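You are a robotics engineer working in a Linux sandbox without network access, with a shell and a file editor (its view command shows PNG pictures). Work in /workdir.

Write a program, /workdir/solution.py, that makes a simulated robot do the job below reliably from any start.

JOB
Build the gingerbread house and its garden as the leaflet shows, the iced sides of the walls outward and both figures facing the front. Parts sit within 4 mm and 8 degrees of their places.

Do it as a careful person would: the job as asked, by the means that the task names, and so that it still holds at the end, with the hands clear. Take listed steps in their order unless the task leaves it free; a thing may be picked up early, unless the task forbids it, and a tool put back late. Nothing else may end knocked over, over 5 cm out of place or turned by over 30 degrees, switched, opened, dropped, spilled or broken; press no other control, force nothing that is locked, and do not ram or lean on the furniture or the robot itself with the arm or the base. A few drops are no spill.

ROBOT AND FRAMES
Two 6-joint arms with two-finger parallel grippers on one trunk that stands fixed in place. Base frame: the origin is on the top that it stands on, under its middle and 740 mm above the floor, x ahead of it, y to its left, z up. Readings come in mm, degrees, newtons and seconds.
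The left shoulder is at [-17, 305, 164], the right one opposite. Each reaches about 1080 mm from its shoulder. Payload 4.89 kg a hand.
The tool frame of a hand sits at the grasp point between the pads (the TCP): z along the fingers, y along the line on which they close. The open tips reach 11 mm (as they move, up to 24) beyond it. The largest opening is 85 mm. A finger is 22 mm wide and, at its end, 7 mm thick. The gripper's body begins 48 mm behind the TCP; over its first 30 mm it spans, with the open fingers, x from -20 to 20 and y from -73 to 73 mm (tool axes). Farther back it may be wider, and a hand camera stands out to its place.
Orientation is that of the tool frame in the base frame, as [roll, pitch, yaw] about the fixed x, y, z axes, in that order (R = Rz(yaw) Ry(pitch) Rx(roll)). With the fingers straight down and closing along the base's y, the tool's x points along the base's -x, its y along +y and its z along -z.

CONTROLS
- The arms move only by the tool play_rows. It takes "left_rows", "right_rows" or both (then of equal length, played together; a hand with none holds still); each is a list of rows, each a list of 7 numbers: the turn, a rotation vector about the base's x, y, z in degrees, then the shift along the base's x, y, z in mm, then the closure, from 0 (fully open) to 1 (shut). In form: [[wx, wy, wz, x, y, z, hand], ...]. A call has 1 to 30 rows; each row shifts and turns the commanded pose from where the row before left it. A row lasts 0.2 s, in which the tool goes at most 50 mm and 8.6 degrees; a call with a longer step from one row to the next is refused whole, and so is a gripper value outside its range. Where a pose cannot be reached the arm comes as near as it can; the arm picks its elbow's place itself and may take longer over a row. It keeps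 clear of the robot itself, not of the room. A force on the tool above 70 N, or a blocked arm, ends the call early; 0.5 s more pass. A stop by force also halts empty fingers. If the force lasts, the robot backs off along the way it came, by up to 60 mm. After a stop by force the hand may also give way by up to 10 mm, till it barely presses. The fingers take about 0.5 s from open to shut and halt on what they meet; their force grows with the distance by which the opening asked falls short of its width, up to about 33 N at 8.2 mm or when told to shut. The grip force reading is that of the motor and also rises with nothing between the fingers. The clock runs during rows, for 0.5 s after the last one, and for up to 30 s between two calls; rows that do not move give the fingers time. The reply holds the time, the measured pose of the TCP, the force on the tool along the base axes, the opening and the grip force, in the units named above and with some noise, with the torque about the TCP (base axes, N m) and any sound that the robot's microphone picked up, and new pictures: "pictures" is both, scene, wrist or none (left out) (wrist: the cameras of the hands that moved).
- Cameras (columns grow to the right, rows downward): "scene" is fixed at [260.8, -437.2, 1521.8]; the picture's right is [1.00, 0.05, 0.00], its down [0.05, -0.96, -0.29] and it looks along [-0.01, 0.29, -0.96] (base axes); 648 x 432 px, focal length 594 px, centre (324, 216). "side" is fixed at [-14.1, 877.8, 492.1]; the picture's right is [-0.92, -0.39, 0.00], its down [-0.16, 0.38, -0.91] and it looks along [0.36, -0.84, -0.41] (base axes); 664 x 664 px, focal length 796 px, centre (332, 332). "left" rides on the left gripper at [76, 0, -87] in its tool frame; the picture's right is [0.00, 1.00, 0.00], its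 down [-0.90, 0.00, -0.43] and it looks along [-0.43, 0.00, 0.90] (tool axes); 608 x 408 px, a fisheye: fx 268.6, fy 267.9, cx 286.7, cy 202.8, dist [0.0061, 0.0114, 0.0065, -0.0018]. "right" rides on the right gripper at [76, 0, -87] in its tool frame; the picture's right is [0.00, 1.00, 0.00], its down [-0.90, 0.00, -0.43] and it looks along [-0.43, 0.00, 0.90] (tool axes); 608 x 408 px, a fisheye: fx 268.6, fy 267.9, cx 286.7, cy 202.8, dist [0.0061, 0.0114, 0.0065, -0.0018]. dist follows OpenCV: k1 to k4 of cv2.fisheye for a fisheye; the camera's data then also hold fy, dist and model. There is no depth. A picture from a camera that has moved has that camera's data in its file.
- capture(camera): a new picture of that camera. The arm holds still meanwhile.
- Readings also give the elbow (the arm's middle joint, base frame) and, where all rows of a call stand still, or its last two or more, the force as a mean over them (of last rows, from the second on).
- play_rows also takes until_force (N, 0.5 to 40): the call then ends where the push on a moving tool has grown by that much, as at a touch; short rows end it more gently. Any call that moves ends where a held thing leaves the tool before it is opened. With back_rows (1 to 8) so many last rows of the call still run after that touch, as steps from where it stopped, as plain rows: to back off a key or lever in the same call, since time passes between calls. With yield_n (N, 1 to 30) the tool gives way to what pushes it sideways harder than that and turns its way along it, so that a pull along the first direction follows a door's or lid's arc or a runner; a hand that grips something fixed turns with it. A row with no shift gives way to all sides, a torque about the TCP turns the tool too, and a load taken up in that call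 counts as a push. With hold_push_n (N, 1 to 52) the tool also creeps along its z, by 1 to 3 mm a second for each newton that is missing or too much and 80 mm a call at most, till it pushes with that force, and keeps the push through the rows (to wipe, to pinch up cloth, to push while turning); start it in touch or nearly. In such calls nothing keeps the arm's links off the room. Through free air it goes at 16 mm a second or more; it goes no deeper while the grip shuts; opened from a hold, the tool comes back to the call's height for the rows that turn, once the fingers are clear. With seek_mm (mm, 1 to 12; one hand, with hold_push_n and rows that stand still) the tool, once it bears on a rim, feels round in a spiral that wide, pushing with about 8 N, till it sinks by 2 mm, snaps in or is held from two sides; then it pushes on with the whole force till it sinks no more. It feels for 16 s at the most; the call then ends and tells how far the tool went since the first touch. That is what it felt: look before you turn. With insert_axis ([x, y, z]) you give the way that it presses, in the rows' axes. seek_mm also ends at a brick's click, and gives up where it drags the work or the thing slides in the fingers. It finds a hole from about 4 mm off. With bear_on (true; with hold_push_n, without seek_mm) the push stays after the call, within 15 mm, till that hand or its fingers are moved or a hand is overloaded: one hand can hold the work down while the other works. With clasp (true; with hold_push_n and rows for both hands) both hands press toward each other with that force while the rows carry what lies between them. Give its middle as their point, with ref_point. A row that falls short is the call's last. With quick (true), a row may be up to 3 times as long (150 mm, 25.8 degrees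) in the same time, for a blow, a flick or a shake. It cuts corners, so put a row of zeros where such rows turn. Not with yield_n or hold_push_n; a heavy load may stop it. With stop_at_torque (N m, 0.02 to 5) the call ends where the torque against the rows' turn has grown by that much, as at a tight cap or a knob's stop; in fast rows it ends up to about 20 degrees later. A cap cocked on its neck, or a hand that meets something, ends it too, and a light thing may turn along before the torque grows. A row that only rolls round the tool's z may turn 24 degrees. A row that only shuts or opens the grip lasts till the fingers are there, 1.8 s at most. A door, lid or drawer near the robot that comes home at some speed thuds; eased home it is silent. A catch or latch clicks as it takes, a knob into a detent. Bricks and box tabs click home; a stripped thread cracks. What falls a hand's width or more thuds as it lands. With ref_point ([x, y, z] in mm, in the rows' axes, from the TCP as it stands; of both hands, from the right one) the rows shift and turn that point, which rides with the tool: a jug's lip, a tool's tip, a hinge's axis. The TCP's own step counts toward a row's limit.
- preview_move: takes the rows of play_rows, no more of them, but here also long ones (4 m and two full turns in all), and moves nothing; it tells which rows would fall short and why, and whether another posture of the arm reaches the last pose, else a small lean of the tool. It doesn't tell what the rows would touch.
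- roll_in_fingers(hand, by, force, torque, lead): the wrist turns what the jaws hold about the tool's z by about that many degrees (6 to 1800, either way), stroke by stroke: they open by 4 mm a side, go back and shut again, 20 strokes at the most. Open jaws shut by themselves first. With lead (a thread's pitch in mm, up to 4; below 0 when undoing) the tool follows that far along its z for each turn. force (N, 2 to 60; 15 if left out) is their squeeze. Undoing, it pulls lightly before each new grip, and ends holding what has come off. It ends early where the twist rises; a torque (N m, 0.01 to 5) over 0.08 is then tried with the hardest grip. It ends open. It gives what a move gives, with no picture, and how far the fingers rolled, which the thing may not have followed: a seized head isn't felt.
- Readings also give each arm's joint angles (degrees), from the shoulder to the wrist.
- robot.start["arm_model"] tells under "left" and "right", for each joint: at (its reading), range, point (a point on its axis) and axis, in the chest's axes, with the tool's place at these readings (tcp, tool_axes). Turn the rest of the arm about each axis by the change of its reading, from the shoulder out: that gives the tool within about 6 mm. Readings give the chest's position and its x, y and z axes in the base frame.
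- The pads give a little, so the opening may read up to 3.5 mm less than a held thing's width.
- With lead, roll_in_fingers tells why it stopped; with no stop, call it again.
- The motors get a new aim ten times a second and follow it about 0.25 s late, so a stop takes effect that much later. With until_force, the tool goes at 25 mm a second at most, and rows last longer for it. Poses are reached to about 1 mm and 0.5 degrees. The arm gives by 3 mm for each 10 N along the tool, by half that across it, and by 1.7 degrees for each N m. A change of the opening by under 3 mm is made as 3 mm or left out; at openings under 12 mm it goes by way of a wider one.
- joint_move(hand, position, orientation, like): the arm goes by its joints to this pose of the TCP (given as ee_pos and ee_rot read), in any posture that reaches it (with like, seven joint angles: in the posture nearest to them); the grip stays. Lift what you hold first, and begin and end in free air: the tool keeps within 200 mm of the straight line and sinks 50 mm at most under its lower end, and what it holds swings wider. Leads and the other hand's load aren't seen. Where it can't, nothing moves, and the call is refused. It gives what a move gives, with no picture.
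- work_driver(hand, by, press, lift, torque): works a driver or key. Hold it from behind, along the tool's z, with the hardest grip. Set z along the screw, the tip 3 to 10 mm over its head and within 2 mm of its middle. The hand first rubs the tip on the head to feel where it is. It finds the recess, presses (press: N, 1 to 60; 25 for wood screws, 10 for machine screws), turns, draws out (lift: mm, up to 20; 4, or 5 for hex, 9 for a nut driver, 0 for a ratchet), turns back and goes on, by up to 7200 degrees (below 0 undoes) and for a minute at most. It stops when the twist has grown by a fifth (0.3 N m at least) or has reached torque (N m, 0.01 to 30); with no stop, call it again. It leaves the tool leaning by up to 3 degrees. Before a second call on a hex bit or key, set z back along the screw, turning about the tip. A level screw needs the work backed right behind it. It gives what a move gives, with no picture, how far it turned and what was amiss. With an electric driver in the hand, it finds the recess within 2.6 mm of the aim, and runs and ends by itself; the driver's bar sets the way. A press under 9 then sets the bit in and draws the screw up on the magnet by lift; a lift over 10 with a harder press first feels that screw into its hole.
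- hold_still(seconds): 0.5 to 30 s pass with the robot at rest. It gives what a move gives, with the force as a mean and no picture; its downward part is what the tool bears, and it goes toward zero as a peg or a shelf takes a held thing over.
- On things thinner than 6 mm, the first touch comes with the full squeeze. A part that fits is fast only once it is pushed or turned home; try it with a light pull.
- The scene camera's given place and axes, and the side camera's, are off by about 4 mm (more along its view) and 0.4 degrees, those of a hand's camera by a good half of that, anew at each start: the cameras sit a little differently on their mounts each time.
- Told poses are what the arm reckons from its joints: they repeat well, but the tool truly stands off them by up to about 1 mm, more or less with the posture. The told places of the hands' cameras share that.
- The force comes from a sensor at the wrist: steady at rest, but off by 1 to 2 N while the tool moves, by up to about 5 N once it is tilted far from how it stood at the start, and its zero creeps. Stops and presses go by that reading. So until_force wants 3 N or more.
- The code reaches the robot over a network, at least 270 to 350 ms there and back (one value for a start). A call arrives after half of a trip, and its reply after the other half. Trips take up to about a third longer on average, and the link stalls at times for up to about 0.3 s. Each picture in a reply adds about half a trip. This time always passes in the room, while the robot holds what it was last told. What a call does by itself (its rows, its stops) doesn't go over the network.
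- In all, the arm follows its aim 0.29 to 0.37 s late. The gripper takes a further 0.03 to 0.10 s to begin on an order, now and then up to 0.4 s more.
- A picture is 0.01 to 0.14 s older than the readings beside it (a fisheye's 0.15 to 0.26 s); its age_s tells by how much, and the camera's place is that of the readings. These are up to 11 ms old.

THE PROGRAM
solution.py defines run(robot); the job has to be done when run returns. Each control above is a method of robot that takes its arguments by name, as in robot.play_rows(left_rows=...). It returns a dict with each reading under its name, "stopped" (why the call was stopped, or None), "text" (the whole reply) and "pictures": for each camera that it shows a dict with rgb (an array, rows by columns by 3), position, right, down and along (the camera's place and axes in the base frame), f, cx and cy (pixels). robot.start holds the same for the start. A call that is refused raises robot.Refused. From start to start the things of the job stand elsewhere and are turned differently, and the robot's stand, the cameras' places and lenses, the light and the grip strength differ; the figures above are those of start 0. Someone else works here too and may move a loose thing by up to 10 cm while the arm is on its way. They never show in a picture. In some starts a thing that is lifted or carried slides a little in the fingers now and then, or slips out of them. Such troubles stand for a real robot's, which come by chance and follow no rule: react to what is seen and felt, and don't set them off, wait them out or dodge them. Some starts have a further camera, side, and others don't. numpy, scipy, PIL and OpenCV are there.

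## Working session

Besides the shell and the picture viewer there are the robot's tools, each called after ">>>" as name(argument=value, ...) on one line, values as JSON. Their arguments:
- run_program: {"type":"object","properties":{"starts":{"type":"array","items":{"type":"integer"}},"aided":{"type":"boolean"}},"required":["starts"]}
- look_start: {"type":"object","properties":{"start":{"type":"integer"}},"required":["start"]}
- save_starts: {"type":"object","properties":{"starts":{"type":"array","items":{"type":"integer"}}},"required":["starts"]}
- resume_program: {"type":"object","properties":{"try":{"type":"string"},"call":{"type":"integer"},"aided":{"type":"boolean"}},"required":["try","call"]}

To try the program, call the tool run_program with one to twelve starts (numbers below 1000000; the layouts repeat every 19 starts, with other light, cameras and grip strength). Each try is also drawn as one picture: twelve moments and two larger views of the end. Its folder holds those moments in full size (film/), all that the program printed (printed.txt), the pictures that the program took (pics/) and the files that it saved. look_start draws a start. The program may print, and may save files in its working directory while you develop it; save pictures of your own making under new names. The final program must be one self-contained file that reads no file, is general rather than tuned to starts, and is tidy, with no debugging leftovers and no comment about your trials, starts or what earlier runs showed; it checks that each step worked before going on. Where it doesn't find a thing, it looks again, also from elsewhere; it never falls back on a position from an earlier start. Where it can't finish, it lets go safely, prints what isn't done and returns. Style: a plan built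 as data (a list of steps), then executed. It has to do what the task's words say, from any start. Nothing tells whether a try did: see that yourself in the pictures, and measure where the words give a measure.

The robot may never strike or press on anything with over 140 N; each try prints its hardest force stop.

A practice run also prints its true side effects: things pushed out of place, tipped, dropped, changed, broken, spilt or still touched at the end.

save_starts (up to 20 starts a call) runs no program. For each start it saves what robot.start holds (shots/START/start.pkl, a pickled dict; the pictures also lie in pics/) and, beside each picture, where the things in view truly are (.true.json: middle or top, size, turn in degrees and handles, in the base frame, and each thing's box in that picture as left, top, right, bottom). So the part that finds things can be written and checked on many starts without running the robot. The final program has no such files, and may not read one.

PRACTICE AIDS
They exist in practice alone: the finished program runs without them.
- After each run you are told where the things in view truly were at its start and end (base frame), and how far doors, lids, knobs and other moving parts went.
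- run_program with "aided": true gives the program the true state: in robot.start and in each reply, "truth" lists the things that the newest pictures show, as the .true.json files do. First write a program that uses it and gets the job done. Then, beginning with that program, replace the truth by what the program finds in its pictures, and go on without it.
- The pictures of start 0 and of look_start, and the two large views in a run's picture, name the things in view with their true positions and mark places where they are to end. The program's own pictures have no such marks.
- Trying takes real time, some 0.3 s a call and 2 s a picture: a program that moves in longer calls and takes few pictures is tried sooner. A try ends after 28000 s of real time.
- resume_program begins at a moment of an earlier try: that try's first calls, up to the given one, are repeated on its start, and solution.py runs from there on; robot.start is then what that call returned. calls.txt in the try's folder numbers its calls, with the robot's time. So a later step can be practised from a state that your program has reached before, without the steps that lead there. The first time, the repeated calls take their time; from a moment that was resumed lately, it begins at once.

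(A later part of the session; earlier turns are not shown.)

```bash
cd /workdir; cat src/40_robot.py src/50_arm.py
```

```text
# ----------------------------------------------------------------------------
# The robot: kinematics, and rows of (x, y, z, radius) balls that stand for its parts
# ----------------------------------------------------------------------------

SHOULDER = np.array([60.0, 420.0, 164.0])
UPPER_ARM, FOREARM, WRIST_OFFSET, WRIST_LINK, HAND_LENGTH = 425.0, 392.0, 134.0, 100.0, 242.0
JOINT_LOW = np.array([-160.0, -85.0, 20.0, -55.0, 22.0, -162.0])
JOINT_HIGH = np.array([160.0, 100.0, 156.5, 262.0, 158.0, 162.0])
CAMERA_MOUNT = pose(76, 0, -87.4, -25.5, 0, 90)
PARKS = np.array([(-58.0, -26, 102, 76, 90, -58), (0, -40, 95, 55, 90, 0), (70, -25, 75, 50, 90, 0)])
WIDE_OPEN, AJAR = 85.0, 23.0


def about(axis, degrees):
    """A stack of rotation matrices about one axis."""
    c, s = np.cos(np.radians(degrees)), np.sin(np.radians(degrees))
    R = np.tile(np.eye(3), (len(c), 1, 1))
    i, j = (axis + 1) % 3, (axis + 2) % 3
    R[:, i, i], R[:, i, j], R[:, j, i], R[:, j, j] = c, -s, s, c
    return R


def joints_at(side, tools):
    """Joint angles for a stack of tool poses; not a number where a pose is out of reach."""
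    mirror = np.diag([1.0, side, 1.0, 1.0])
    tools = mirror @ np.reshape(tools, (-1, 4, 4)) @ mirror
    wrist = tools[:, :3, 3] - HAND_LENGTH * tools[:, :3, 2] - SHOULDER
    with np.errstate(invalid="ignore"):
        swing = np.degrees(np.arctan2(wrist[:, 1], wrist[:, 0]) + np.arcsin(WRIST_OFFSET / norm(wrist[:, :2])))
        swing = (swing + 180) % 360 - 180
        back = about(2, -swing)
        R, wrist = back @ tools[:, :3, :3], np.einsum("kij,kj->ki", back, wrist)
        lean, bend = np.degrees(np.arctan2(-R[:, 0, 2], -R[:, 2, 2])), np.degrees(np.arccos(-R[:, 1, 2]))
        wrist = wrist - WRIST_LINK * about(1, lean)[:, :, 0]
        elbow = np.arccos((wrist[:, 0] ** 2 + wrist[:, 2] ** 2 - UPPER_ARM ** 2 - FOREARM ** 2) / (2 * UPPER_ARM * FOREARM))
        lift = np.arctan2(wrist[:, 0], wrist[:, 2]) - np.arctan2(FOREARM * np.sin(elbow), UPPER_ARM + FOREARM * np.cos(elbow))
        rest = about(0, 90 - bend) @ about(1, -lean) @ R @ FINGERS_DOWN[:3, :3]
        lift, elbow, roll = np.degrees([lift, elbow, np.arctan2(rest[:, 1, 0], rest[:, 0, 0])])
        joints = np.stack([-swing, lift, elbow, lift + elbow - lean, bend, roll], axis=1)
        joints[~((joints > JOINT_LOW) & (joints < JOINT_HIGH)).all(1)] = np.nan
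    return joints


def skeleton(side, joints):
    """The corner points of the arm, from its foot to its hand, and the tool's pose, for a stack of joint angles."""
    swing, lift, elbow, wrist, bend, roll = np.reshape(joints, (-1, 6)).T
    plane = about(2, -swing)
    across = plane[:, :, 1]
    leaned = plane @ about(1, lift + elbow - wrist)
    R = leaned @ about(0, bend - 90) @ about(2, roll) @ FINGERS_DOWN[:3, :3]
    links = [0 * across + SHOULDER * [1, 1, 0], 0 * across + SHOULDER * UP, -138 * across,
             UPPER_ARM * (plane @ about(1, lift))[:, :, 2], 131 * across,
             FOREARM * (plane @ about(1, lift + elbow))[:, :, 2], (7 - WRIST_OFFSET) * across,
             WRIST_LINK * leaned[:, :, 0], 115 * R[:, :, 2]]
    points = np.cumsum(np.stack(links, axis=1), axis=1)
    tools = np.tile(np.eye(4), (len(R), 1, 1))
    tools[:, :3, :3], tools[:, :3, 3] = R, points[:, -2] + HAND_LENGTH * R[:, :, 2]
    mirror = np.diag([1.0, side, 1.0, 1.0])
    return points * [1, side, 1], mirror @ tools @ mirror


def rod(a, b, radius, count):
    return np.c_[np.linspace(a, b, count), np.full(count, radius)]


def carried(poses, balls):
    """The balls, riding with each of a stack of poses."""
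    centres = balls[:, :3] @ np.swapaxes(poses[:, :3, :3], 1, 2) + poses[:, None, :3, 3]
    return np.concatenate([centres, np.broadcast_to(balls[:, 3:], (*centres.shape[:2], 1))], axis=2)


LINK_RADII = np.array([72.0, 72.0, 56.0, 68.0, 50.0, 52.0, 52.0, 46.0])
LINK_COUNTS = np.array([4, 4, 12, 4, 12, 4, 4, 5])
LINK_OF_BALL = np.repeat(np.arange(8), LINK_COUNTS)
ALONG_LINK = np.concatenate([np.linspace(0, 1, count) for count in LINK_COUNTS])[:, None]
MAST = np.concatenate([rod((-70, 0, 60), (45, 0, 60), 45, 5), rod((-30, 0, 90), (-180, 0, 800), 26, 28),
                       rod((-130, -40, 850), (-130, 40, 850), 75, 3)])


def link_balls(points):
    centres = points[:, LINK_OF_BALL] * (1 - ALONG_LINK) + points[:, LINK_OF_BALL + 1] * ALONG_LINK
    return np.concatenate([centres, np.broadcast_to(LINK_RADII[LINK_OF_BALL, None], (*centres.shape[:2], 1))], axis=2)


def closure_for(opening):
    return float(np.interp(opening, [0, 8.9, 25.1, 42.4, 85.2], [1, 0.9, 0.7, 0.5, 0]))


@functools.lru_cache(maxsize=32)
def hand_balls(opening):
    """The gripper and its camera in the tool frame."""
    half, tip = opening / 2, finger_reach(opening)
    finger = [rod((x, half + 3.5, tip - 3.5), (x, half + 3.5, tip - 34), 3.6, 7) for x in (-7.7, -2.6, 2.6, 7.7)]
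    knee = np.interp(opening, [9, 25, 85], [56.5, 59.5, 66]), np.interp(opening, [9, 25, 85], [-65, -70, -88])
    for x in (-1, 1):
        finger += [rod((9.7 * x, half + 1.4, tip - 1.4), (9.7 * x, half + 5.6, tip - 1.4), 1.5, 2),
                   rod((3.5 * x, half + 7, tip - 12), (4 * x, half + 7, tip - 38), 6.5, 6),
                   rod((6 * x, half + 15, tip - 48), (6 * x, half + 24, tip - 51), 6.8, 3),
                   rod((6 * x, half + 26, tip - 55), (9 * x, *knee), 7.5, 8),
                   rod((12 * x, half + 8, tip - 47), (12 * x, 14, -58), 8.0, 5)]
    finger = np.concatenate(finger)
    return np.concatenate([finger, finger * [1, -1, 1, 1], rod((0, -48, -74), (0, 48, -74), 15, 2),
                           rod((0, -22, -72), (0, 22, -72), 24, 4), rod((0, 0, -108), (0, 0, -130), 42, 2),
                           rod((-38, 0, -94), (-38, 0, -112), 22, 2), rod((40, 0, -120), (68, 0, -112), 14, 3),
                           rod((78, -4, -99), (78, 4, -99), 22, 2)])


def hand_bulk(opening):
    """A coarse and generous cover of the same."""
    return np.concatenate([rod((0, -opening / 2, -4), (0, opening / 2, -4), 27, 3), rod((0, -40, -62), (0, 40, -62), 38, 3),
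                           rod((-15, 0, -105), (62, 0, -105), 42, 3)])


def room_among(balls, bodies, table=True, enough=30.0):
    """For each of a stack of sets of balls, the room that it keeps from the table and the bodies."""
    room = np.minimum((balls[..., 2] - balls[..., 3]).min(1), enough) if table else np.full(len(balls), enough)
    owner, balls = np.repeat(np.arange(len(balls)), balls.shape[1]), balls.reshape(-1, 4)

    def outside(points, box):
        return norm(np.maximum(np.maximum(box.low - points, points - box.high), 0))

    low = balls[:, 2] - balls[:, 3]
    for body in bodies:
        T = body.world
        index = np.flatnonzero(low < apply(T, body.shape.middle)[2] + body.shape.radius + enough)
        points = apply(inv(T), balls[index, :3])
        near = outside(points, body.shape) - balls[index, 3] < enough
        points, index = points[near], index[near]
        for solid in body.shape.solids if len(index) else ():
            if solid.hard:
                distance = outside(points, solid)
                near = np.flatnonzero(distance - balls[index, 3] < room[owner[index]])
                beyond = (points[near] @ solid.planes[:, :3].T + solid.planes[:, 3]).max(1)
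                np.minimum.at(room, owner[index[near]], np.maximum(distance[near], beyond) - balls[index[near], 3])
    return room


def room_between(these, those):
    """The same for two stacks of sets of balls."""
    offsets = these[:, :, None, :3] - those[:, None, :, :3]
    return (norm(offsets) - these[:, :, None, 3] - those[:, None, :, 3]).min((1, 2))


# ----------------------------------------------------------------------------
# An arm: its readings, its moves and its camera
# ----------------------------------------------------------------------------

TRAVEL_ROOM = 12.0
SELF_ROOM = 15.0
LOAD_ROOM = 6.0
JOINT_SPREAD = np.array([28.0, 20.0, 22.0, 28.0, 24.0, 40.0])


class Setback(Exception):
    """Something did not go as planned, so that the step has to be begun anew."""


def turns_between(tools):
    return Rotation.from_matrix(tools[1:, :3, :3] @ np.swapaxes(tools[:-1, :3, :3], 1, 2)).as_rotvec(degrees=True)


def efforts(tools, step, turn):
    """How many rows each stretch between successive poses needs."""
    return np.maximum(norm(np.diff(tools[:, :3, 3], axis=0)) / step, norm(turns_between(tools)) / turn)


def straight(start, end, fractions):
    turn = Rotation.from_matrix(end[:3, :3] @ start[:3, :3].T).as_rotvec()
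    tools = np.tile(start, (len(fractions), 1, 1))
    tools[:, :3, :3] = Rotation.from_rotvec(np.outer(fractions, turn)).as_matrix() @ start[:3, :3]
    tools[:, :3, 3] += np.outer(fractions, end[:3, 3] - start[:3, 3])
    return tools


def eased(effort):
    """The fractions of a move after each row, with a soft start and a soft end."""
    speeds = np.r_[0.25, 0.6, np.ones(max(math.ceil(effort - 1.7), 0)), 0.6, 0.25, 0.08, 0]
    return np.cumsum(speeds) / speeds.sum()


def facing(target, ray, distance, roll, above=12):
    """The tool pose whose camera sees the target along this ray, some degrees above the middle of its picture."""
    level = unit(np.cross(ray, [-0.01, 0.0, 1.0]))
    T = np.eye(4)
    T[:3] = np.c_[level, np.cross(ray, level), ray, target - distance * ray]
    return T @ pose(yaw=roll) @ pose(roll=-above) @ inv(CAMERA_MOUNT)


def explore(start, end, free, random):
    """Grows a tree of free stretches from either end till the two meet. Returns the corners of a way, or None."""
    def nearest(tree, joints):
        return min(tree, key=lambda way: norm((way[-1] - joints) / JOINT_SPREAD))

    trees = [[start]], [[end]]
    for turn in range(400):
        aim = random.normal(start + random.uniform() * (end - start) - [0, 15, 5, 20, 0, 0], JOINT_SPREAD)
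        way = nearest(trees[turn % 2], aim)
        stride = min(random.uniform(0.3, 1.5) / norm((aim - way[-1]) / JOINT_SPREAD), 1)
        corner = np.clip(way[-1] + stride * (aim - way[-1]), JOINT_LOW + 1, JOINT_HIGH - 1)
        if free(way[-1], corner):
            trees[turn % 2].append(way + [corner])
            other = nearest(trees[1 - turn % 2], corner)
            if free(corner, other[-1]):
                rest = (way + [corner] + other[::-1])[::-1 if turn % 2 else 1]
                corners = []
                while len(rest) > 1:
                    corners.append(rest[0])
                    rest = rest[next((k for k in range(len(rest) - 1, 1, -1) if free(rest[0], rest[k])), 1):]
                return corners + rest
    return None


class Arm:
    def __init__(self, robot, name, obstacles):
        self.robot, self.name, self.obstacles = robot, name, obstacles
        self.side = 1 if name == "left" else -1
        self.fixtures = np.concatenate([MAST, rod(SHOULDER * [1, -self.side, 0], SHOULDER * [1, -self.side, 1], 85, 5)])
        self.mount = Body("mount", local=CAMERA_MOUNT)
        self.random = np.random.default_rng(0)
        self.other = self.load = self.grip = None
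        self.seat = Body("seat")  # the frame between the pads that the load rides in
        self.told, self.hand = np.eye(4), Body("hand", local=np.eye(4))
        self.read(robot.start)
        self.closure = closure_for(self.opening)

    @property
    def tool(self):
        """The tool's pose: the one that is told, with what the last pictures corrected."""
        return self.hand.local

    @property
    def hold(self):
        """The tool's pose in the frame of its load."""
        return inv(self.seat.local @ self.load.local)

    def assume(self, tool):
        """Gives the hand a new frame, so that earlier pictures keep theirs."""
        self.hand = self.seat.parent = Body("hand", local=tool)

    def read(self, reply):
        told = pose(*reply[f"{self.name}_ee_pos"], *reply[f"{self.name}_ee_rot"])
        self.assume(self.tool @ inv(self.told) @ told)
        self.told = told
        self.joints = np.delete(reply[f"{self.name}_joint angles"], 2)
        self.opening, self.force = reply[f"{self.name}_grip_width"], reply[f"{self.name}_grasp_force"]

    def balls(self):
        links = link_balls(skeleton(self.side, self.joints)[0])
        return np.concatenate([links[0], carried(self.tool[None], hand_balls(self.opening))[0]])

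    def bulk(self, joints, opening=None):
        """A cover of the arm, the hand and its load that no other part of the robot should enter."""
        points, tools = skeleton(self.side, joints)
        hand = hand_bulk(opening or self.opening)
        if self.load:
            hand = np.concatenate([hand, np.insert(apply(inv(self.hold), self.load.shape.outline), 3, 13, axis=1)])
        return np.concatenate([link_balls(points)[:, LINK_OF_BALL > 0] + [0, 0, 0, SELF_ROOM], carried(tools, hand)], axis=1)

    def room_to_other(self, joints, other_joints):
        """For each of a stack of joint angles, the least room to the other arm in any of these postures."""
        return room_between(self.bulk(joints), self.other.bulk(other_joints).reshape(1, -1, 4))

    def room(self, joints, opening=None, ignore=(), alone=False):
        """The room that the arm keeps from everything, for a stack of joint angles.

        With `alone`, neither its load nor the other arm counts."""
        joints = np.reshape(joints, (-1, 6))
        room, valid = np.full(len(joints), -np.inf), ~np.isnan(joints).any(1)
        if not valid.any():
            return room
        points, tools = skeleton(self.side, joints[valid])
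        opening = opening or self.opening
        links, bulk, hand = link_balls(points), self.bulk(joints[valid], opening), hand_balls(opening)
        others = self.fixtures
        if not alone:
            others = np.concatenate([others, self.other.bulk(self.other.joints)[0]])
            if self.load:
                hand = np.concatenate([hand, carried(inv(self.hold)[None], self.load.shape.balls + [0, 0, 0, LOAD_ROOM])[0]])
        balls = np.concatenate([links[:, LINK_OF_BALL > 1], carried(tools, hand)], axis=1)
        bodies = [body for body in self.obstacles if body is not self.load and body not in ignore]
        hands = bulk[:, np.count_nonzero(LINK_OF_BALL):]
        wrist = np.concatenate([links[:, LINK_OF_BALL > 6], hands], axis=1)
        room[valid] = np.min([room_among(balls, bodies), room_between(bulk, others[None]),
                              room_between(wrist, links[:, LINK_OF_BALL < 3]) - SELF_ROOM,
                              room_between(hands, links[:, LINK_OF_BALL == 4]) - SELF_ROOM], axis=0)
        return room

    def play(self, tools, **options):
        """Takes the tool through these poses, one a row. Returns why it was stopped, if it was."""
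        tools = np.concatenate([self.tool[None], tools])
        rows = np.c_[turns_between(tools), np.diff(tools[:, :3, 3], axis=0), np.full(len(tools) - 1, self.closure)]
        for first in range(0, len(rows), 30):
            reply = self.robot.play_rows(**{f"{self.name}_rows": rows[first:first + 30].tolist()}, **options)
            self.read(reply)
            if self.load and self.force < 0.6:
                part = self.unload()
                self.obstacles.remove(part)
                raise Setback(f"the {part.name} has slipped out of the fingers")
            if reply["stopped"]:
                return reply["stopped"]
        return None

    def arrive(self, tools, **options):
        """The same, where it has to get to the last pose unless it is to stop at a touch. Returns whether it did stop."""
        stopped = self.play(tools, **options)
        distance, angle = gap(self.tool, tools[-1])
        if not (stopped and options) and (stopped or distance > 3.5 or angle > 2):
            raise Setback(f"the {self.name} arm did not arrive ({stopped or 'it fell short'})")
        return stopped is not None

    def move(self, goal, step=30.0):
        self.arrive(straight(self.tool, goal, eased(efforts(np.array([self.tool, goal]), step, 5.0)[0])))

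    def feel(self, goals, force=4.0):
        """Goes slowly through the goals and stops at a touch. Returns whether there was one."""
        corners = np.array([self.tool, *goals])
        counts = np.ceil(efforts(corners, 4.0, 2.5) + 1)
        tools = [straight(a, b, 1 - (1 - np.arange(1, count + 1) / count) ** 1.2) for a, b, count in zip(corners, goals, counts)]
        return self.arrive(np.concatenate(tools), until_force=force)

    def open_to(self, opening):
        self.closure = closure_for(opening)
        self.play(np.array([self.tool] * 3))

    def take(self, part, grip, hold):
        """Shuts the fingers on the part, a little farther each time till they hold it."""
        for squeeze in grip.squeezes:
            self.open_to(grip.width - squeeze)
            if self.force > 3 and abs(self.opening - grip.width) < 3.5 + grip.width / 25:
                self.load, self.grip = part, grip
                self.seat.local = pose(z=finger_reach(grip.width) - grip.depth)
                part.put(self.tool @ inv(hold), self.seat)
                part.shape = part.kind.shape.squashed(hold[:3, 1], min(0.03, 0.6 / grip.width))
                return
            self.open_to(grip.opening)
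        raise Setback(f"the fingers did not get hold of the {part.name}")

    def unload(self):
        part, self.load = self.load, None
        part.put(part.world)
        part.shape = part.kind.shape
        return part

    def stretch(self, a, b):
        """Joint angles in small steps from a to b."""
        return np.linspace(a, b, int(efforts(skeleton(self.side, np.linspace(a, b, 9))[1], 9, 3).sum()) + 2)

    def route(self, end):
        """A free way to these joint angles, as a stack of joint angles, or None."""
        start_room, end_room = self.room([self.joints, end])
        if end_room < 0:
            return None

        def free(a, b):
            joints = self.stretch(a, b)
            needed = np.minimum(start_room + 0.3 * np.abs(joints - self.joints).max(1),
                                end_room + 0.3 * np.abs(joints - end).max(1)).clip(None, TRAVEL_ROOM + 2) - 2
            return all((self.room(joints[first::4]) > needed[first::4]).all() for first in (2, 0, 1, 3))

        goal = skeleton(self.side, end)[1][0]
        for up, down in ((0, 0), (50, 50), (110, 0), (0, 110), (110, 110), (200, 200)):
            middle = joints_at(self.side, [raised(self.told, up), raised(goal, down)])
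            corners = [self.joints, *middle[~np.isnan(middle[:, 0])], end]
            if all(free(a, b) for a, b in zip(corners, corners[1:])):
                break
        else:
            corners = explore(self.joints, end, free, self.random)
        return corners and np.concatenate([self.stretch(a, b) for a, b in zip(corners, corners[1:])])

    def follow(self, joints):
        """Goes along a way, the slower the less room it has."""
        room = np.convolve(np.pad(self.room(joints), 3, "edge"), np.ones(7) / 7, "valid")
        pace = np.interp(room[1:], [10, 28], [0.35, 1])
        effort = np.r_[0, np.cumsum(efforts(skeleton(self.side, joints)[1], 42, 7.5) / pace + 1e-6)]
        rows = np.stack([np.interp(eased(effort[-1]) * effort[-1], effort, q) for q in joints.T], axis=1)
        self.assume(self.told)
        self.arrive(skeleton(self.side, rows)[1])

    def parks_clear_of(self, other_joints):
        """The parking postures that leave the other arm room for these postures, the nearest first."""
        room = self.room_to_other(PARKS, other_joints)
        order = np.argsort(norm((PARKS - self.joints) / JOINT_SPREAD) - np.minimum(room, 40))
        return PARKS[order[room[order] > 0]]

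    def park(self, other_joints=None):
        for park in self.parks_clear_of(self.other.joints if other_joints is None else other_joints):
            if (way := self.route(park)) is not None:
                return self.follow(way)
        raise Setback(f"the {self.name} arm cannot make way")

    def claim(self, tools):
        """Sends the other arm off if it is in the way of these poses."""
        joints = joints_at(self.side, tools)
        joints = joints[~np.isnan(joints[:, 0])]
        if len(joints) and self.room_to_other(joints, self.other.joints).min() < TRAVEL_ROOM:
            self.other.park(joints)

    def travel(self, goal):
        """Goes to the goal through free air. The other arm makes way if it has to."""
        end = joints_at(self.side, goal)[0]
        self.claim(goal)
        way = self.route(end)
        for park in () if np.isnan(end[0]) else self.other.parks_clear_of(end):
            if way is None and (aside := self.other.route(park)) is not None:
                self.other.follow(aside)
                way = self.route(end)
        if way is None:
            raise Setback(f"there is no free way for the {self.name} arm")
        self.follow(way)

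    def look(self):
        picture = self.robot.capture(camera=self.name)["pictures"][self.name]
        return View(picture, self.hand, self.mount, np.concatenate([self.balls(), self.other.balls(), MAST]))
```

```bash
cd /workdir; cat src/60_scene.py
```

```text
# ----------------------------------------------------------------------------
# The scene: what stands where, and how it is found
# ----------------------------------------------------------------------------

HAND_SLOP = (0.35, 0.35, 0.35, 0.08, 0.08, 0.08)
MOUNT_PLAY = (3, 3, 3, 0.2, 0.2, 0.2)
LEVEL_PLAY = (10, 10, 0, 0, 0, 5)
LOOSE_PLAY = (5, 5, 5, 8, 8, 8)
NUDGE = (1.5, 1.5, 0.1, 0.03, 0.03, 0.6)
SURVEY_HEIGHT = 480.0
SURVEY_SPOTS = [(280, 430, 0), (280, -230, 0), (380, 0, 180), (380, 190, 180)]


def ray_from(azimuth, elevation):
    return -pose(pitch=-elevation, yaw=azimuth)[:3, 0]


SIGHT_RAYS = np.array([ray_from(a, e) for e in (22, 33, 45, 58, 72) for a in range(0, 360, 15)])
VANTAGES = np.array(list(itertools.product(range(len(SIGHT_RAYS)), (190, 225, 270, 320), range(0, 360, 45), (14, 24))))
VANTAGE_TOOLS = np.array([facing(np.zeros(3), SIGHT_RAYS[index], *rest) for index, *rest in VANTAGES])


def part_of(kind, local=None, parent=None):
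    return Body(kind.name, kind.shape, local, parent, kind)


class Scene:
    def __init__(self, robot):
        self.bodies = []
        self.arms = left, right = Arm(robot, "left", self.bodies), Arm(robot, "right", self.bodies)
        left.other, right.other = right, left
        self.random = np.random.default_rng(0)
        self.board = Body("board", board_shape())
        self.leaflet = Body("leaflet", leaflet_shape())
        self.trays = {side: Body("tray", tray_shape(side)) for side in (-1, 1)}
        self.parts, self.unsure = [], set()
        for side, tray in self.trays.items():
            racked = {"gable": GABLE, "wall": WALL, "forked": FORKED, "pointed": POINTED, "fence": FENCE,
                      "figure": SNOWMAN if side > 0 else MAN}
            self.parts += [part_of(racked[name], pose(side * x, y, TRAY_TOP), tray) for name, (x, y, _) in RACKS.items()]
        self.parts += map(part_of, (ROOF, ROOF, STICK, ORANGE_LOLLIPOP, PURPLE_LOLLIPOP))

    def measure(self, views, play, also=(), reaches=(7, 4, 2.5, 1.5)):
        """Fits the frames in `play`, and the hands with them; the bodies in `also` are matched, too."""
        hands = {frame: HAND_SLOP for frame in [*(view.hand for view in views), *(arm.hand for arm in self.arms)]}
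        return fit(views, self.bodies, [body for body in [*play, *also] if body.shape], {**hands, **play}, reaches)

    def ground_near(self, part):
        return {body: NUDGE for body in (self.board, *self.trays.values()) if norm(body.world[:2, 3] - part.world[:2, 3]) < 220}

    def overview(self, spread):
        """Pictures of the whole table from above, taken by the hands that are empty."""
        views = []
        for x, y, roll in SURVEY_SPOTS:
            target = self.random.normal([x, y, 0], [spread, spread, 0])
            goal = facing(target, unit(self.random.normal(-UP, spread / 300)), SURVEY_HEIGHT - spread, roll)
            for arm in sorted(self.arms, key=lambda arm: arm.side * (100 - y)):
                displace = spread > 0 or not arm.other.load
                if not arm.load and arm.room(joints_at(arm.side, goal), WIDE_OPEN, alone=displace)[0] > 0:
                    arm.travel(goal)
                    arm.open_to(WIDE_OPEN)
                    views.append(arm.look())
                    arm.open_to(AJAR)
                    break
        return views

    def seek(self, views, body):
        """Searches the pictures for the body: first where such a thing is likeliest, then everywhere."""
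        area, facing_robot = WORK_AREA.copy(), (-132, -47)
        if body.kind:
            rests = [raised(rest, level) for rest in body.kind.rests for level in (0, TRAY_TOP, RAIL_TOP - 4)]
            return search(views, self.bodies, body, rests, LOOSE_PLAY)
        if body is self.leaflet:
            area[0, 0] = 300
        elif body is not self.board:
            area[int(body is self.trays[1]), 1] = self.board.world[1, 3]
        likeliest = [] if body is self.board else [(facing_robot, area)]
        return any(search(views, self.bodies, body, [pose()], LEVEL_PLAY, *where)
                   for where in [*likeliest, ((0, 360), WORK_AREA)])

    def survey(self, views):
        """Brings all that isn't in a hand up to date from these pictures. Returns what is not found."""
        lost = []
        held = [arm.load for arm in self.arms]
        for body in [self.board, *self.trays.values(), self.leaflet, *self.parts]:
            if body in held or body.chain()[-1] in lost:
                continue
            known, before = body in self.bodies, Body(body.name, local=body.local, parent=body.parent)
            if known:
                play = np.multiply(body.kind.play, 0.5) if body.kind else np.multiply(NUDGE, 3)
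                missing = fit(views, self.bodies, [body], {body: play})[body].missing
                if missing or body.kind:
                    body.local = before.local
                if not missing:
                    continue
            newcomers = [other for other in family_of(body, self.parts) if other not in self.bodies]
            self.bodies += newcomers
            self.unsure.add(body)
            found = self.seek(views, body)
            if known and body.kind:
                if body.shape.alike(body.world, before.world, 8, 12):
                    body.local, body.parent = before.local, before.parent
            elif not found:
                lost.append(body)
                self.bodies[:] = [other for other in self.bodies if other not in newcomers]
                if body is self.board:
                    break
            elif body is self.board:
                mounts = {arm.mount: MOUNT_PLAY for arm in self.arms if arm.mount.local is CAMERA_MOUNT}
                fit(views, self.bodies, [body], {body: np.multiply(NUDGE, 2), **mounts})
        return lost

    def take_stock(self):
        """Looks the table over, from new places as long as something is not found. Returns the last pictures."""
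        unknown = Body("unknown", Shape([block((260, 800), (-700, 700), (0, 275), ROOM)]), pose())
        for spread in (0, 30, 50):
            self.bodies += [] if self.leaflet in self.bodies else [unknown]
            try:
                views = self.overview(spread)
            finally:
                self.bodies[:] = [body for body in self.bodies if body is not unknown]
            lost = self.survey(views) if views else [self.board]
            if not lost:
                break
        for body in lost:
            if not body.kind:
                raise Setback(f"the {body.name} is not to be found")
        return views

    def calibrate(self, views):
        """Finds how the cameras sit on the hands, from close pictures of the board."""
        corners = apply(self.board.world, list(itertools.product((-110, 0, 110), (-80, 0, 80), [RAIL_TOP + 2])))
        for arm in self.arms:
            arm.other.park(joints_at(arm.side, facing(corners.mean(0), -UP, 250, 0)))
            close = []
            for _ in range(3):
                close += self.watch(arm, corners, close)
            views = views + close
        for _ in range(2):
            things = {body: np.multiply(NUDGE, 2) for body in (self.board, *self.trays.values())}
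            hands = {view.hand: HAND_SLOP for view in views}
            fit(views, self.bodies, things, {**things, **hands, **{arm.mount: MOUNT_PLAY for arm in self.arms}})

    def sight(self, points, views, blockers, subject):
        """How much each of the sight rays tells of the points, besides what the given pictures show."""
        middle = points.mean(0)
        toward = unit(middle - 230 * SIGHT_RAYS[:, None] - points).reshape(-1, 3)
        origins = np.tile(points, (len(SIGHT_RAYS), 1)) + 5 * toward
        along = toward @ blockers[:, :3].T - (toward * origins).sum(1)[:, None]
        beside = (blockers[:, :3] ** 2).sum(1) - 2 * origins @ blockers[:, :3].T + (origins ** 2).sum(1)[:, None] - along ** 2
        clear = ~((along > 0) & (along < 200) & (beside < blockers[:, 3] ** 2)).any(1)
        for body in self.bodies:
            if body is not subject:
                clear &= body.shape.cast(apply(inv(body.world), origins), toward @ body.world[:3, :3])[0] > 230
        taken = [unit(middle - view.camera[:3, 3]) for view in views]
        worth = []
        for ray, seen in zip(SIGHT_RAYS, clear.reshape(len(SIGHT_RAYS), -1)):
            offsets = np.cross(points - middle, ray) * seen[:, None]
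            spread = np.linalg.svd(offsets, compute_uv=False) @ [1, 2, 0] * math.sqrt(seen.mean())
            worth.append(spread * min([0.8, *(norm(np.cross(ray, other)) for other in taken)]))
        return np.array(worth) / (max(worth) + 1e-9)

    def watch(self, arm, points, views=(), busy=()):
        """Looks at the points from a new side, clear of the poses that the other hand will be `busy` in.

        Returns a list with the picture, or an empty one if there is no place to look from."""
        tools = VANTAGE_TOOLS.copy()
        tools[:, :3, 3] += points.mean(0)
        joints = joints_at(arm.side, tools)
        index, distance, _, _ = VANTAGES.T
        score = self.sight(points, views, arm.other.balls(), arm.other.load)[index] * (185 / distance) ** 0.7
        score *= (1 - np.abs(joints - arm.joints).max(1) / 1200) * np.interp(joints[:, 0], [50, 90], [1, 0.5])
        order = np.argsort(-score)[:np.count_nonzero(score > 0)]
        others = np.vstack([arm.other.joints, *(joints_at(arm.other.side, tool) for tool in busy)])
        others = others[~np.isnan(others[:, 0])]

        def free():
            for batch in np.array_split(order, len(order) // 80 + 1):
                batch = batch[arm.room_to_other(joints[batch], others) > TRAVEL_ROOM]
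                yield from batch[arm.room(joints[batch]) > TRAVEL_ROOM + 6][:2]

        for choice in itertools.islice(free(), 6):
            if (way := arm.route(joints[choice])) is not None:
                arm.follow(way)
                return [arm.look()]
        return []

    def inspect(self, part):
        """Finds from close pictures just how a loose part lies, and which face it shows."""
        views = []
        for arm in sorted(self.arms, key=lambda arm: -arm.side * part.world[1, 3]):
            for attempt in range(3):
                if len(views) < min(attempt + 1, 2) and not arm.load:
                    if attempt > len(views):
                        arm.other.park()
                    views += self.watch(arm, apply(part.world, part.shape.outline), views)
        if not views:
            return
        middle = pose(*part.shape.middle)
        jolts = self.random.normal(0, LOOSE_PLAY, (8, 6)) * np.linspace(0, 1.3, 8)[:, None]
        starts = [(part.local @ pose(yaw=flip) @ middle @ twisted(jolt) @ inv(middle), flip / 90) for jolt in jolts for flip in (0, 180)]
        settle(views, self.bodies, part, part, starts, LOOSE_PLAY)
        if self.measure(views, {**self.ground_near(part), part: part.kind.play})[part].missing:
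            self.bodies.remove(part)
            raise Setback(f"the {part.name} is not where it seemed to be")
        self.unsure.remove(part)
```

```bash
cd /workdir; cat src/70_work.py; cat dev/rec.py; cat dev/build.sh
```

```text
# ----------------------------------------------------------------------------
# The work: choosing a grasp, picking a part up and setting it down
# ----------------------------------------------------------------------------

FAR, NEAR = 90.0, 36.0
LIFT, HOVER, RETREAT = 35.0, 22.0, 45.0
LEAST_ROOM = 0.8
STEEPEST = 76.0
TRIES = 12

Picks = collections.namedtuple("Picks", "arm part grip holds costs")
Pick = collections.namedtuple("Pick", "arm part grip hold cost")


def approach_stroke(tools):
    """The poses that a hand passes on its way to a grasp, as a stack of stacks."""
    return np.array([backed(tools, distance) for distance in (0, 12, NEAR, FAR)])


def lift_stroke(tools):
    return np.array([raised(tools, height) for height in (0, 15, LIFT)])


def place_stroke(way, holds):
    """The same for setting down along a way. `holds` are tool poses in the part's frame."""
    tools = [point @ holds for point in way]
    midway = straight(way[-2], way[-1], [0.5])[0] @ holds
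    return np.array([*tools[::-1], midway, raised(tools[0], HOVER), *(backed(tools[-1], d) for d in (15, RETREAT))])


def turns_of(kind):
    return kind.shape.symmetries[::len(kind.shape.symmetries) // 24 or 1]


class Planner(Scene):
    def holder_of(self, step):
        """The part that sits in the step's place, if one does."""
        held = [arm.load for arm in self.arms]
        return next((part for part in self.bodies if part.kind is step.kind and part not in held
                     and part.shape.alike(part.world, self.board.world @ step.place, 4, 8)), None)

    def pending(self):
        return [step for step in PLAN if not self.holder_of(step)]

    def spares(self, kind):
        """The parts of a kind that are still to be built in. One that lies on the board has to go first."""
        built = [self.holder_of(step) for step in PLAN]
        parts = [part for part in self.bodies if part.kind is kind and part not in built]
        middles = [apply(inv(self.board.world) @ part.world, part.shape.middle) for part in parts]
        return [part for part, middle in zip(parts, middles) if (np.abs(middle) < self.board.shape.high)[:2].all()] or parts

    def stroke_costs(self, arm, stroke, opening, ignore=()):
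        """How much each of the strokes is disliked for its tilt and for want of room; infinite where it won't do."""
        joints = joints_at(arm.side, stroke).reshape(len(stroke), -1, 6)
        room = np.where((np.abs(joints - joints[0]).max((0, 2)) < 60) & (tilt_of(stroke[0]) < STEEPEST), np.inf, -np.inf)
        beside = np.full((len(PARKS), len(room)), np.inf)
        for stage in joints:
            hopeful = np.flatnonzero(room > LEAST_ROOM)
            for batch in np.array_split(hopeful, len(hopeful) // 200 + 1) if len(hopeful) else ():
                room[batch] = np.minimum(room[batch], arm.room(stage[batch], opening, ignore, alone=True))
                beside[:, batch] = np.minimum(beside[:, batch], [arm.room_to_other(stage[batch], park) for park in PARKS])
        room = np.minimum(room, beside.max(0) - 4)
        cost = (tilt_of(stroke[0]) / 45) ** 2 + 3 / np.clip(room, LEAST_ROOM, 8)
        return np.where(room > LEAST_ROOM, cost + norm(stroke[0, :, :2, 3] - SHOULDER[:2] * [1, arm.side]) / 600, np.inf)

    def place_costs(self, arm, step, part, grip, holds):
        """The same for the step, for each hold and each of the like ways to turn the part."""
        stroke = place_stroke(self.board.world @ step.way, (turns_of(step.kind) @ holds[:, None]).reshape(-1, 4, 4))
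        return self.stroke_costs(arm, stroke, grip.opening, [part]).reshape(len(holds), -1)

    def load_costs(self, arm, step):
        return self.place_costs(arm, step, arm.load, arm.grip, arm.hold[None])[0]

    def picks_of(self, part, shuffle=0.0):
        """All the ways to pick the part up."""
        found = []
        for arm, grip in itertools.product(self.arms, part.kind.grips):
            holds, costs = grip.holds_for(part.world)
            for stroke, opening, ignore in ((approach_stroke, grip.opening, []), (lift_stroke, grip.width, [part])):
                if len(holds):
                    costs = costs + self.stroke_costs(arm, stroke(part.world @ holds), opening, ignore) / 2
                    holds, costs = holds[costs < np.inf], costs[costs < np.inf]
            if len(holds):
                found.append(Picks(arm, part, grip, holds, costs + self.random.uniform(0, shuffle, len(costs))))
        return found

    def picks_after(self, stopover, part):
        before = part.local, part.parent
        part.local, part.parent = stopover.place, self.board
        picks = self.picks_of(part)
        part.local, part.parent = before
        return picks

    def best_pick(self, step, picks):
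        """Of these picks the one that suits the step best, or None."""
        place, options = self.board.world @ step.place, []
        for arm, part, grip, holds, costs in picks:
            likely = np.argsort(costs + (tilt_of(place @ holds) / 45) ** 2)[:600 // len(turns_of(step.kind))]
            costs = costs[likely] + self.place_costs(arm, step, part, grip, holds[likely]).min(1)
            costs += norm(part.world[:3, 3] - place[:3, 3]) / 200
            options += [Pick(arm, part, grip, holds[likely[costs.argmin()]], costs.min())] if costs.min() < np.inf else []
        return min(options, key=lambda pick: pick.cost, default=None)

    def stopovers(self, part, least=0.0):
        """Steps that put the part down in a free place at least so far off: standing in a rack, or lying on the table."""
        def nearest(places, others, needed):
            places = np.array([place for place in places if norm(place[:3, 3] - part.world[:3, 3]) >= least])
            places = places[room_among(carried(places, part.kind.shape.balls), others, table=False) > needed]
            return inv(self.board.world) @ places[np.argsort(norm(places[:, :3, 3] - part.world[:3, 3]))[:14]]

        others, steps = [other for other in self.bodies if other is not part], []
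        racks = [tray.world @ pose(side * x, y, TRAY_TOP, yaw=yaw) for side, tray in self.trays.items()
                 for x, y, _ in RACKS.values() for yaw in (0, 180)]
        for stand in part.kind.stands:
            places = nearest([rack @ stand for rack in racks], [other for other in others if other.kind], 6)
            steps += [Step("rack", part.kind, place, (raised(place, 16), raised(place, -0.5))) for place in places]
        for rest in part.kind.rests[:-1] or part.kind.rests:
            spots = self.random.uniform([200, -520, 0], [600, 660, 360], (150, 3))
            places = nearest([pose(x, y, yaw=yaw) @ rest for x, y, yaw in spots], others, 28)
            steps += [Step("table", part.kind, place, (raised(place, 16), raised(place, 1))) for place in places]
        return steps

    def detour(self, step, part, picks):
        """A stopover from which the part gets to its place, straight or by way of a second one, and the pick for it."""
        stopovers = self.stopovers(part)
        onward = functools.cache(lambda stopover: self.picks_after(stopover, part))
        last = functools.cache(lambda stopover: self.best_pick(step, onward(stopover)))
        firsts = sorted(((first, pick) for first in stopovers if (pick := self.best_pick(first, picks))), key=lambda o: o[1].cost)
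        options = list(itertools.islice((option for option in firsts if last(option[0])), 6))
        if options:
            return min(options, key=lambda option: option[1].cost + last(option[0]).cost)
        return next(((first, pick) for first, pick in firsts
                     if any(last(second) and self.best_pick(second, onward(first)) for second in stopovers)), None)

    def clearing(self, part):
        """A stopover for a loose part that keeps the fingers from this one, and the pick for it."""
        built = [self.holder_of(step) for step in PLAN]
        loose = [other for other in self.bodies if other.kind and other is not part and other not in built]
        balls = carried(part.world[None], part.shape.balls)
        for room, other in sorted(((room_among(balls, [other], False, 90)[0], other) for other in loose), key=lambda o: o[0]):
            picks = self.picks_of(other) if room < 90 else []
            for stopover in self.stopovers(other, 150) if picks else ():
                if stopover.name == "rack" and (pick := self.best_pick(stopover, picks)):
                    return stopover, pick
        return None

    def choose(self, step, shuffle):
        """The step to take, and the pick for it: this one, or else one that makes a part handier."""
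        picks = {part: self.picks_of(part, shuffle) for part in self.spares(step.kind)}
        if pick := self.best_pick(step, sum(picks.values(), [])):
            return step, pick
        for part in picks:
            if option := self.detour(step, part, picks[part]) or self.clearing(part):
                return option
        raise Setback(f"there is no way to bring a {step.kind.name} to its place")


class Builder(Planner):
    fumbles = 0  # how often the part in hand could not be set down

    def pick(self, arm, part, grip, hold):
        goal = part.world @ hold
        arm.claim(np.concatenate([approach_stroke(goal), lift_stroke(goal)]))
        arm.travel(backed(goal, FAR))
        arm.open_to(grip.opening)
        self.unsure.add(part)
        views = []
        for _ in range(2):
            views.append(arm.look())
            before, local = part.world, part.local
            if not self.measure(views, {**self.ground_near(part), part: part.kind.play})[part].good:
                part.local = local
                raise Setback(f"the {part.name} is not where it was")
            goal = shifted(goal, (part.world - before)[:3, 3]) if grip.ball else part.world @ hold
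            if arm.room(joints_at(arm.side, goal), alone=True)[0] < -1:
                raise Setback(f"there is no room to grasp the {part.name}")
            arm.move(backed(goal, NEAR))
        if arm.feel([goal]):
            raise Setback(f"the fingers met something on their way to the {part.name}")
        arm.take(part, grip, inv(part.world) @ goal)
        self.unsure.remove(part)
        self.fumbles = 0
        arm.move(raised(arm.tool, LIFT), step=12)

    def neighbours(self, part):
        return [other for other in family_of(self.board, self.bodies)[1:]
                if other is not part and norm(other.world[:3, 3] - part.world[:3, 3]) < 130]

    def check_load(self, arm, views, doubt):
        """Measures how the held part sits in the fingers and over the board; in `doubt`, it may have slid far."""
        part, seat, held = arm.load, arm.seat, arm.seat.local
        if doubt:
            down = unit(arm.seat.world[2, :3] * [-1, 0, -1])
            depths, rolls = ([0], (0, -12, 12)) if arm.grip.ball else ((0, 7, 14), [0])
            widest = 4 * arm.grip.slide[4]
            starts = [(held @ pose(*depth * down, pitch=turn) @ pose(roll=roll), 0.1 * (depth + abs(turn) + abs(roll)))
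                      for depth, roll, turn in itertools.product(depths, rolls, np.linspace(-widest, widest, int(widest / 9) * 2 + 1))]
            settle(views, self.bodies, part, seat, starts, arm.grip.slide)
        play = {**self.ground_near(part), seat: np.multiply(arm.grip.slide, 0.4)}
        matches = self.measure(views, play, [part, *self.neighbours(part)], (9, 6, 4, 2.5, 1.5))
        for ground in self.ground_near(part).keys() & matches.keys():
            if matches[ground].missing and matches[ground].expected > 300:
                seat.local = held
                raise Setback(f"the {ground.name} is not where it was")
        if matches[part].missing:
            seat.local = held
            if doubt:
                raise Setback(f"the {part.name} does not sit in the fingers as it did")
            self.check_load(arm, views, True)

    def set_down(self, arm, step):
        part, costs = arm.load, self.load_costs(arm, step)
        turn = turns_of(step.kind)[costs.argmin()]
        self.fumbles += 1

        def tool_for(point):
            return self.board.world @ point @ turn @ arm.hold

        stroke = place_stroke(self.board.world @ step.way, turn @ arm.hold)
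        arm.claim(stroke)
        arm.travel(raised(tool_for(step.way[0]), HOVER))
        points = np.concatenate([apply(self.board.world @ point, part.shape.outline) for point in step.way[-2:]])
        views = [arm.look()]
        for _ in range(2 if arm.grip.ball else 1):
            views += self.watch(arm.other, points, views, stroke)
        eyes = [arm, arm.other][:len(views)]
        self.check_load(arm, views, True)

        for last, point in zip((raised(step.way[0], HOVER), *step.way), step.way):
            for _ in range(3):
                goals = [tool_for(last), tool_for(point)]
                if arm.room(joints_at(arm.side, goals), ignore=[part], alone=True).min() < -1:
                    raise Setback(f"the {part.name} has shifted too far in the fingers")
                touched = arm.feel(goals)
                self.check_load(arm, [eye.look() for eye in eyes], touched)
                if part.shape.alike(part.world, self.board.world @ point, 2.2, 3):
                    break
                arm.feel([tool_for(last) @ inv(tool_for(point)) @ arm.tool] if touched else [tool_for(last)], force=8)
            else:
                raise Setback(f"the {part.name} does not go into its place")

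        arm.unload().put(self.board.world @ step.place @ turn, self.board)
        arm.open_to(arm.grip.opening)
        arm.move(backed(arm.tool, RETREAT), step=12)
        play = {**self.ground_near(part), part: part.kind.play}
        if self.measure([eye.look() for eye in eyes], play, self.neighbours(part))[part].missing:
            self.bodies.remove(part)
            raise Setback(f"the {part.name} did not stay in its place")

    def let_go(self, arm):
        """Lowers the load onto a free patch of the table, however it is held, and opens the fingers."""
        part, reach = arm.load, 1.5 * arm.load.shape.radius
        spots = self.random.uniform([200, -520, 0], [600, 660, 0], (200, 3))
        others = [body for body in self.bodies if body is not part]
        room = room_among(np.insert(spots, 3, 0, axis=1)[:, None], others, table=False, enough=reach + 30)
        for spot in spots[np.argsort(norm(spots - arm.tool[:3, 3]) / 20 - room)][:20]:
            low = shifted(arm.tool, spot + 8 * UP - apply(arm.tool, [0, 0, finger_reach(arm.opening)]))
            joints = joints_at(arm.side, [low, raised(low, 2 * reach)])
            if arm.room(joints, ignore=[part], alone=True).min() > 0 and (way := arm.route(joints[1])) is not None:
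                arm.follow(way)
                arm.feel([low], force=3)
                self.bodies.remove(arm.unload())
                arm.open_to(arm.grip.opening)
                return arm.move(backed(arm.tool, FAR), step=12)
        raise Setback(f"there is no place to put the {part.name} down")

    def lay_aside(self, arm):
        stopovers = self.stopovers(arm.load) if self.fumbles < 4 else []
        costs = [self.load_costs(arm, stopover).min() + 5 * (stopover.name == "table") for stopover in stopovers]
        if min(costs, default=np.inf) == np.inf:
            return self.let_go(arm)
        self.set_down(arm, stopovers[np.argmin(costs)])

    def carry_out(self, step, tries):
        """Takes the step, or a step toward it."""
        for arm in self.arms:
            if arm.load:
                fitting = arm.load.kind is step.kind and self.fumbles < 3 and self.load_costs(arm, step).min() < np.inf
                return self.set_down(arm, step) if fitting else self.lay_aside(arm)
        for part in self.spares(step.kind):
            if part in self.unsure:
                self.inspect(part)
        step, pick = self.choose(step, shuffle=0.4 * tries)
        self.pick(pick.arm, pick.part, pick.grip, pick.hold)
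        if self.load_costs(pick.arm, step).min() < np.inf:
            self.set_down(pick.arm, step)

    def withdraw(self):
        """Takes the hands out from among the things."""
        for arm in self.arms:
            if arm.room(arm.joints)[0] < TRAVEL_ROOM and arm.tool[2, 3] < 200:
                arm.feel([raised(arm.tool, RETREAT) if arm.load else backed(arm.tool, RETREAT)], force=8)

    def build(self):
        """Works through the plan. After a setback, and at the end, the whole table is looked over."""
        tries, in_doubt = collections.Counter(), False
        while (pending := self.pending()) or in_doubt:
            step = pending[0] if pending else PLAN[-1]
            if tries[step] == TRIES:
                return
            try:
                if in_doubt:
                    self.withdraw()
                    self.take_stock()
                    in_doubt = False
                else:
                    self.carry_out(step, tries[step])
                    tries[step] += 1
                    in_doubt = not self.pending()
            except Setback as setback:
                print(f"{step.name}: {setback}")
                tries[step] += 1
                in_doubt = True

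    def leave(self):
        self.withdraw()
        for arm in self.arms:
            if arm.load:
                self.let_go(arm)
        for arm in self.arms:
            arm.park()


def run(robot):
    builder = Builder(robot)
    try:
        for arm in builder.arms:
            arm.move(raised(arm.tool, max(380 - arm.tool[2, 3], 0)))
        builder.calibrate(builder.take_stock())
        builder.build()
        builder.leave()
    except (Setback, robot.Refused) as trouble:
        print(f"Stopped: {trouble}")
    pending = builder.pending()
    print("Not done: " + ", ".join(step.name for step in pending) if pending else "The house and its garden are built.")


import pickle, time, traceback
np.set_printoptions(suppress=True, linewidth=200)
LOGF = None
def show6(T):
    return np.r_[T[:3,3],Rotation.from_matrix(T[:3,:3]).as_euler('xyz',degrees=True)].round(1)
def LOG(*a):
    print(f'[{len(REC.log)-1} p{REC.npic} t{REC.now:.0f}]', *a, file=LOGF, flush=True)
class Recorder:
    def __init__(self, robot):
        self._r = robot; self.Refused = robot.Refused; self.start = robot.start; self.log = [('start', {}, self.strip(robot.start))]; self.wall = {}; self.now = 0; self.npic = 0; self.states = []
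    def strip(self, r):
        r = dict(r)
        if 'pictures' in r: r['pictures'] = {c: {k: v for k, v in p.items() if k != 'rgb'} for c, p in r['pictures'].items()}
        return r
    def __getattr__(self, name):
        def call(**kw):
            t = time.time(); r = getattr(self._r, name)(**kw); self.log.append((name, kw, self.strip(r)))
            w = self.wall.setdefault(name, [0, 0]); w[0] += 1; w[1] += time.time() - t
            self.now = r.get('time', self.now); self.npic += len(r.get('pictures', {}))
            h = 'left' if 'left_rows' in kw else 'right'
            if r.get('stopped'): LOG('   stopped:', r['stopped'], r.get(h + '_ft_force'))
            elif 'until_force' in kw: LOG('   felt', r.get(h + '_ft_force'))
            for line in r.get('text', '').splitlines():
                if 'sound' in line.lower() or 'heard' in line.lower(): LOG('   ', line[:200])
            return r
        return call
def snapshot(self):
    return dict(call=len(REC.log) - 1, bodies=[(b.name, b.world.copy(), b.parent.name.replace('seat', 'hand') if b.parent else None) for b in self.bodies],
                mounts={a.name: a.mount.local for a in self.arms}, tools={a.name: a.tool for a in self.arms})
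def _wrap(cls, name, after=None, before=None):
    f = getattr(cls, name, None)
    if f is None: return
    def g(self, *a, **k):
        t = time.process_time(); b = before(self, *a, **k) if before else None
        r = f(self, *a, **k)
        if after: after(self, r, b, time.process_time() - t, *a, **k)
        return r
    setattr(cls, name, g)
def _m0(self, views, play, *a, **k): return {b: b.local for b in play}
def _m1(self, r, b, cpu, views, play, *a, **k):
    LOG('   fit', len(views), '; '.join(f'{x.name} {r[x].share:.2f}/{r[x].expected:.0f} {twist_of(inv(b[x]) @ x.local).round(1) if x in b else ""}' for x in r if r[x].expected > 8), f'cpu {cpu:.1f}')
    REC.states.append(snapshot(self))
_wrap(Scene, 'measure', _m1, _m0)
def _s1(self, r, b, cpu, *a, **k):
    LOG('survey lost', [x.name for x in r], f'cpu {cpu:.0f}'); REC.states.append(snapshot(self))
    for x in self.bodies:
        if not x.parent: LOG('      ', x.name, show6(x.world))
_wrap(Scene, 'survey', _s1)
_wrap(Scene, 'calibrate', lambda self, r, b, cpu, *a: LOG('mounts', [twist_of(inv(CAMERA_MOUNT) @ x.mount.local).round(2) for x in self.arms], 'board', show6(self.board.world)))
_wrap(Builder, 'carry_out', None, lambda self, step, *a: LOG('STEP', step.name, *a))
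_wrap(Builder, 'pick', None, lambda self, arm, part, grip, hold: LOG('  pick', arm.name, part.name, show6(part.world), 'grip', part.kind.grips.index(grip), 'tilt %.0f' % tilt_of(part.world @ hold), 'tool in part', show6(hold)))
def _d1(self, r, part, cpu, arm, step):
    off = min((twist_of(inv(step.place @ t) @ part.local) for t in part.shape.symmetries), key=lambda w: norm(w[3:]))
    LOG('  placed', step.name, 'off by', off.round(1))
_wrap(Builder, 'set_down', _d1, lambda self, arm, step: arm.load)
_wrap(Arm, 'open_to', lambda self, r, b, cpu, opening: self.force > 0.5 and LOG('   grip', round(opening, 2), '->', self.opening, self.force))
def _c1(self, r, b, cpu, arm, views, doubt):
    LOG('   held', 'doubt' if doubt else '', twist_of(inv(b) @ arm.seat.local).round(1), 'w', arm.opening, arm.force, 'on board', show6(inv(self.board.world) @ arm.load.world), f'cpu {cpu:.1f}')
_wrap(Builder, 'check_load', _c1, lambda self, arm, *a: arm.seat.local)
_wrap(Scene, 'inspect', lambda self, r, b, cpu, part: LOG('  inspected', part.name, show6(b), '->', show6(part.world), f'cpu {cpu:.0f}'), lambda self, part: part.world)
_wrap(Planner, 'choose', lambda self, r, b, cpu, *a, **k: LOG('  chose', r[0].name, show6(self.board.world @ r[0].place), 'cost %.1f' % r[1].cost, f'cpu {cpu:.0f}'))
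_wrap(Builder, 'let_go', None, lambda self, arm: LOG('  let go'))
_init = Setback.__init__
def _si(self, *a): _init(self, *a); LOG('SETBACK', *a)
Setback.__init__ = _si
_run = run
def run(robot):
    global REC, LOGF
    LOGF = open('log.txt', 'w'); REC = Recorder(robot); t = time.time()
    try:
        _run(REC)
    except Exception:
        print(traceback.format_exc()[-700:]); LOG(traceback.format_exc())
    finally:
        pickle.dump(REC.log, open('rec.pkl', 'wb')); pickle.dump(REC.states, open('states.pkl', 'wb'))
        LOG('wall %.0f cpu %.0f' % (time.time() - t, time.process_time()), {k: (v[0], round(v[1])) for k, v in REC.wall.items()})
#!/bin/bash
# usage: build.sh [extra files...]   (no args: the final program)
cd /workdir; cat src/*.py "$@" > solution.py; python3 -m py_compile solution.py && wc -l solution.py
```

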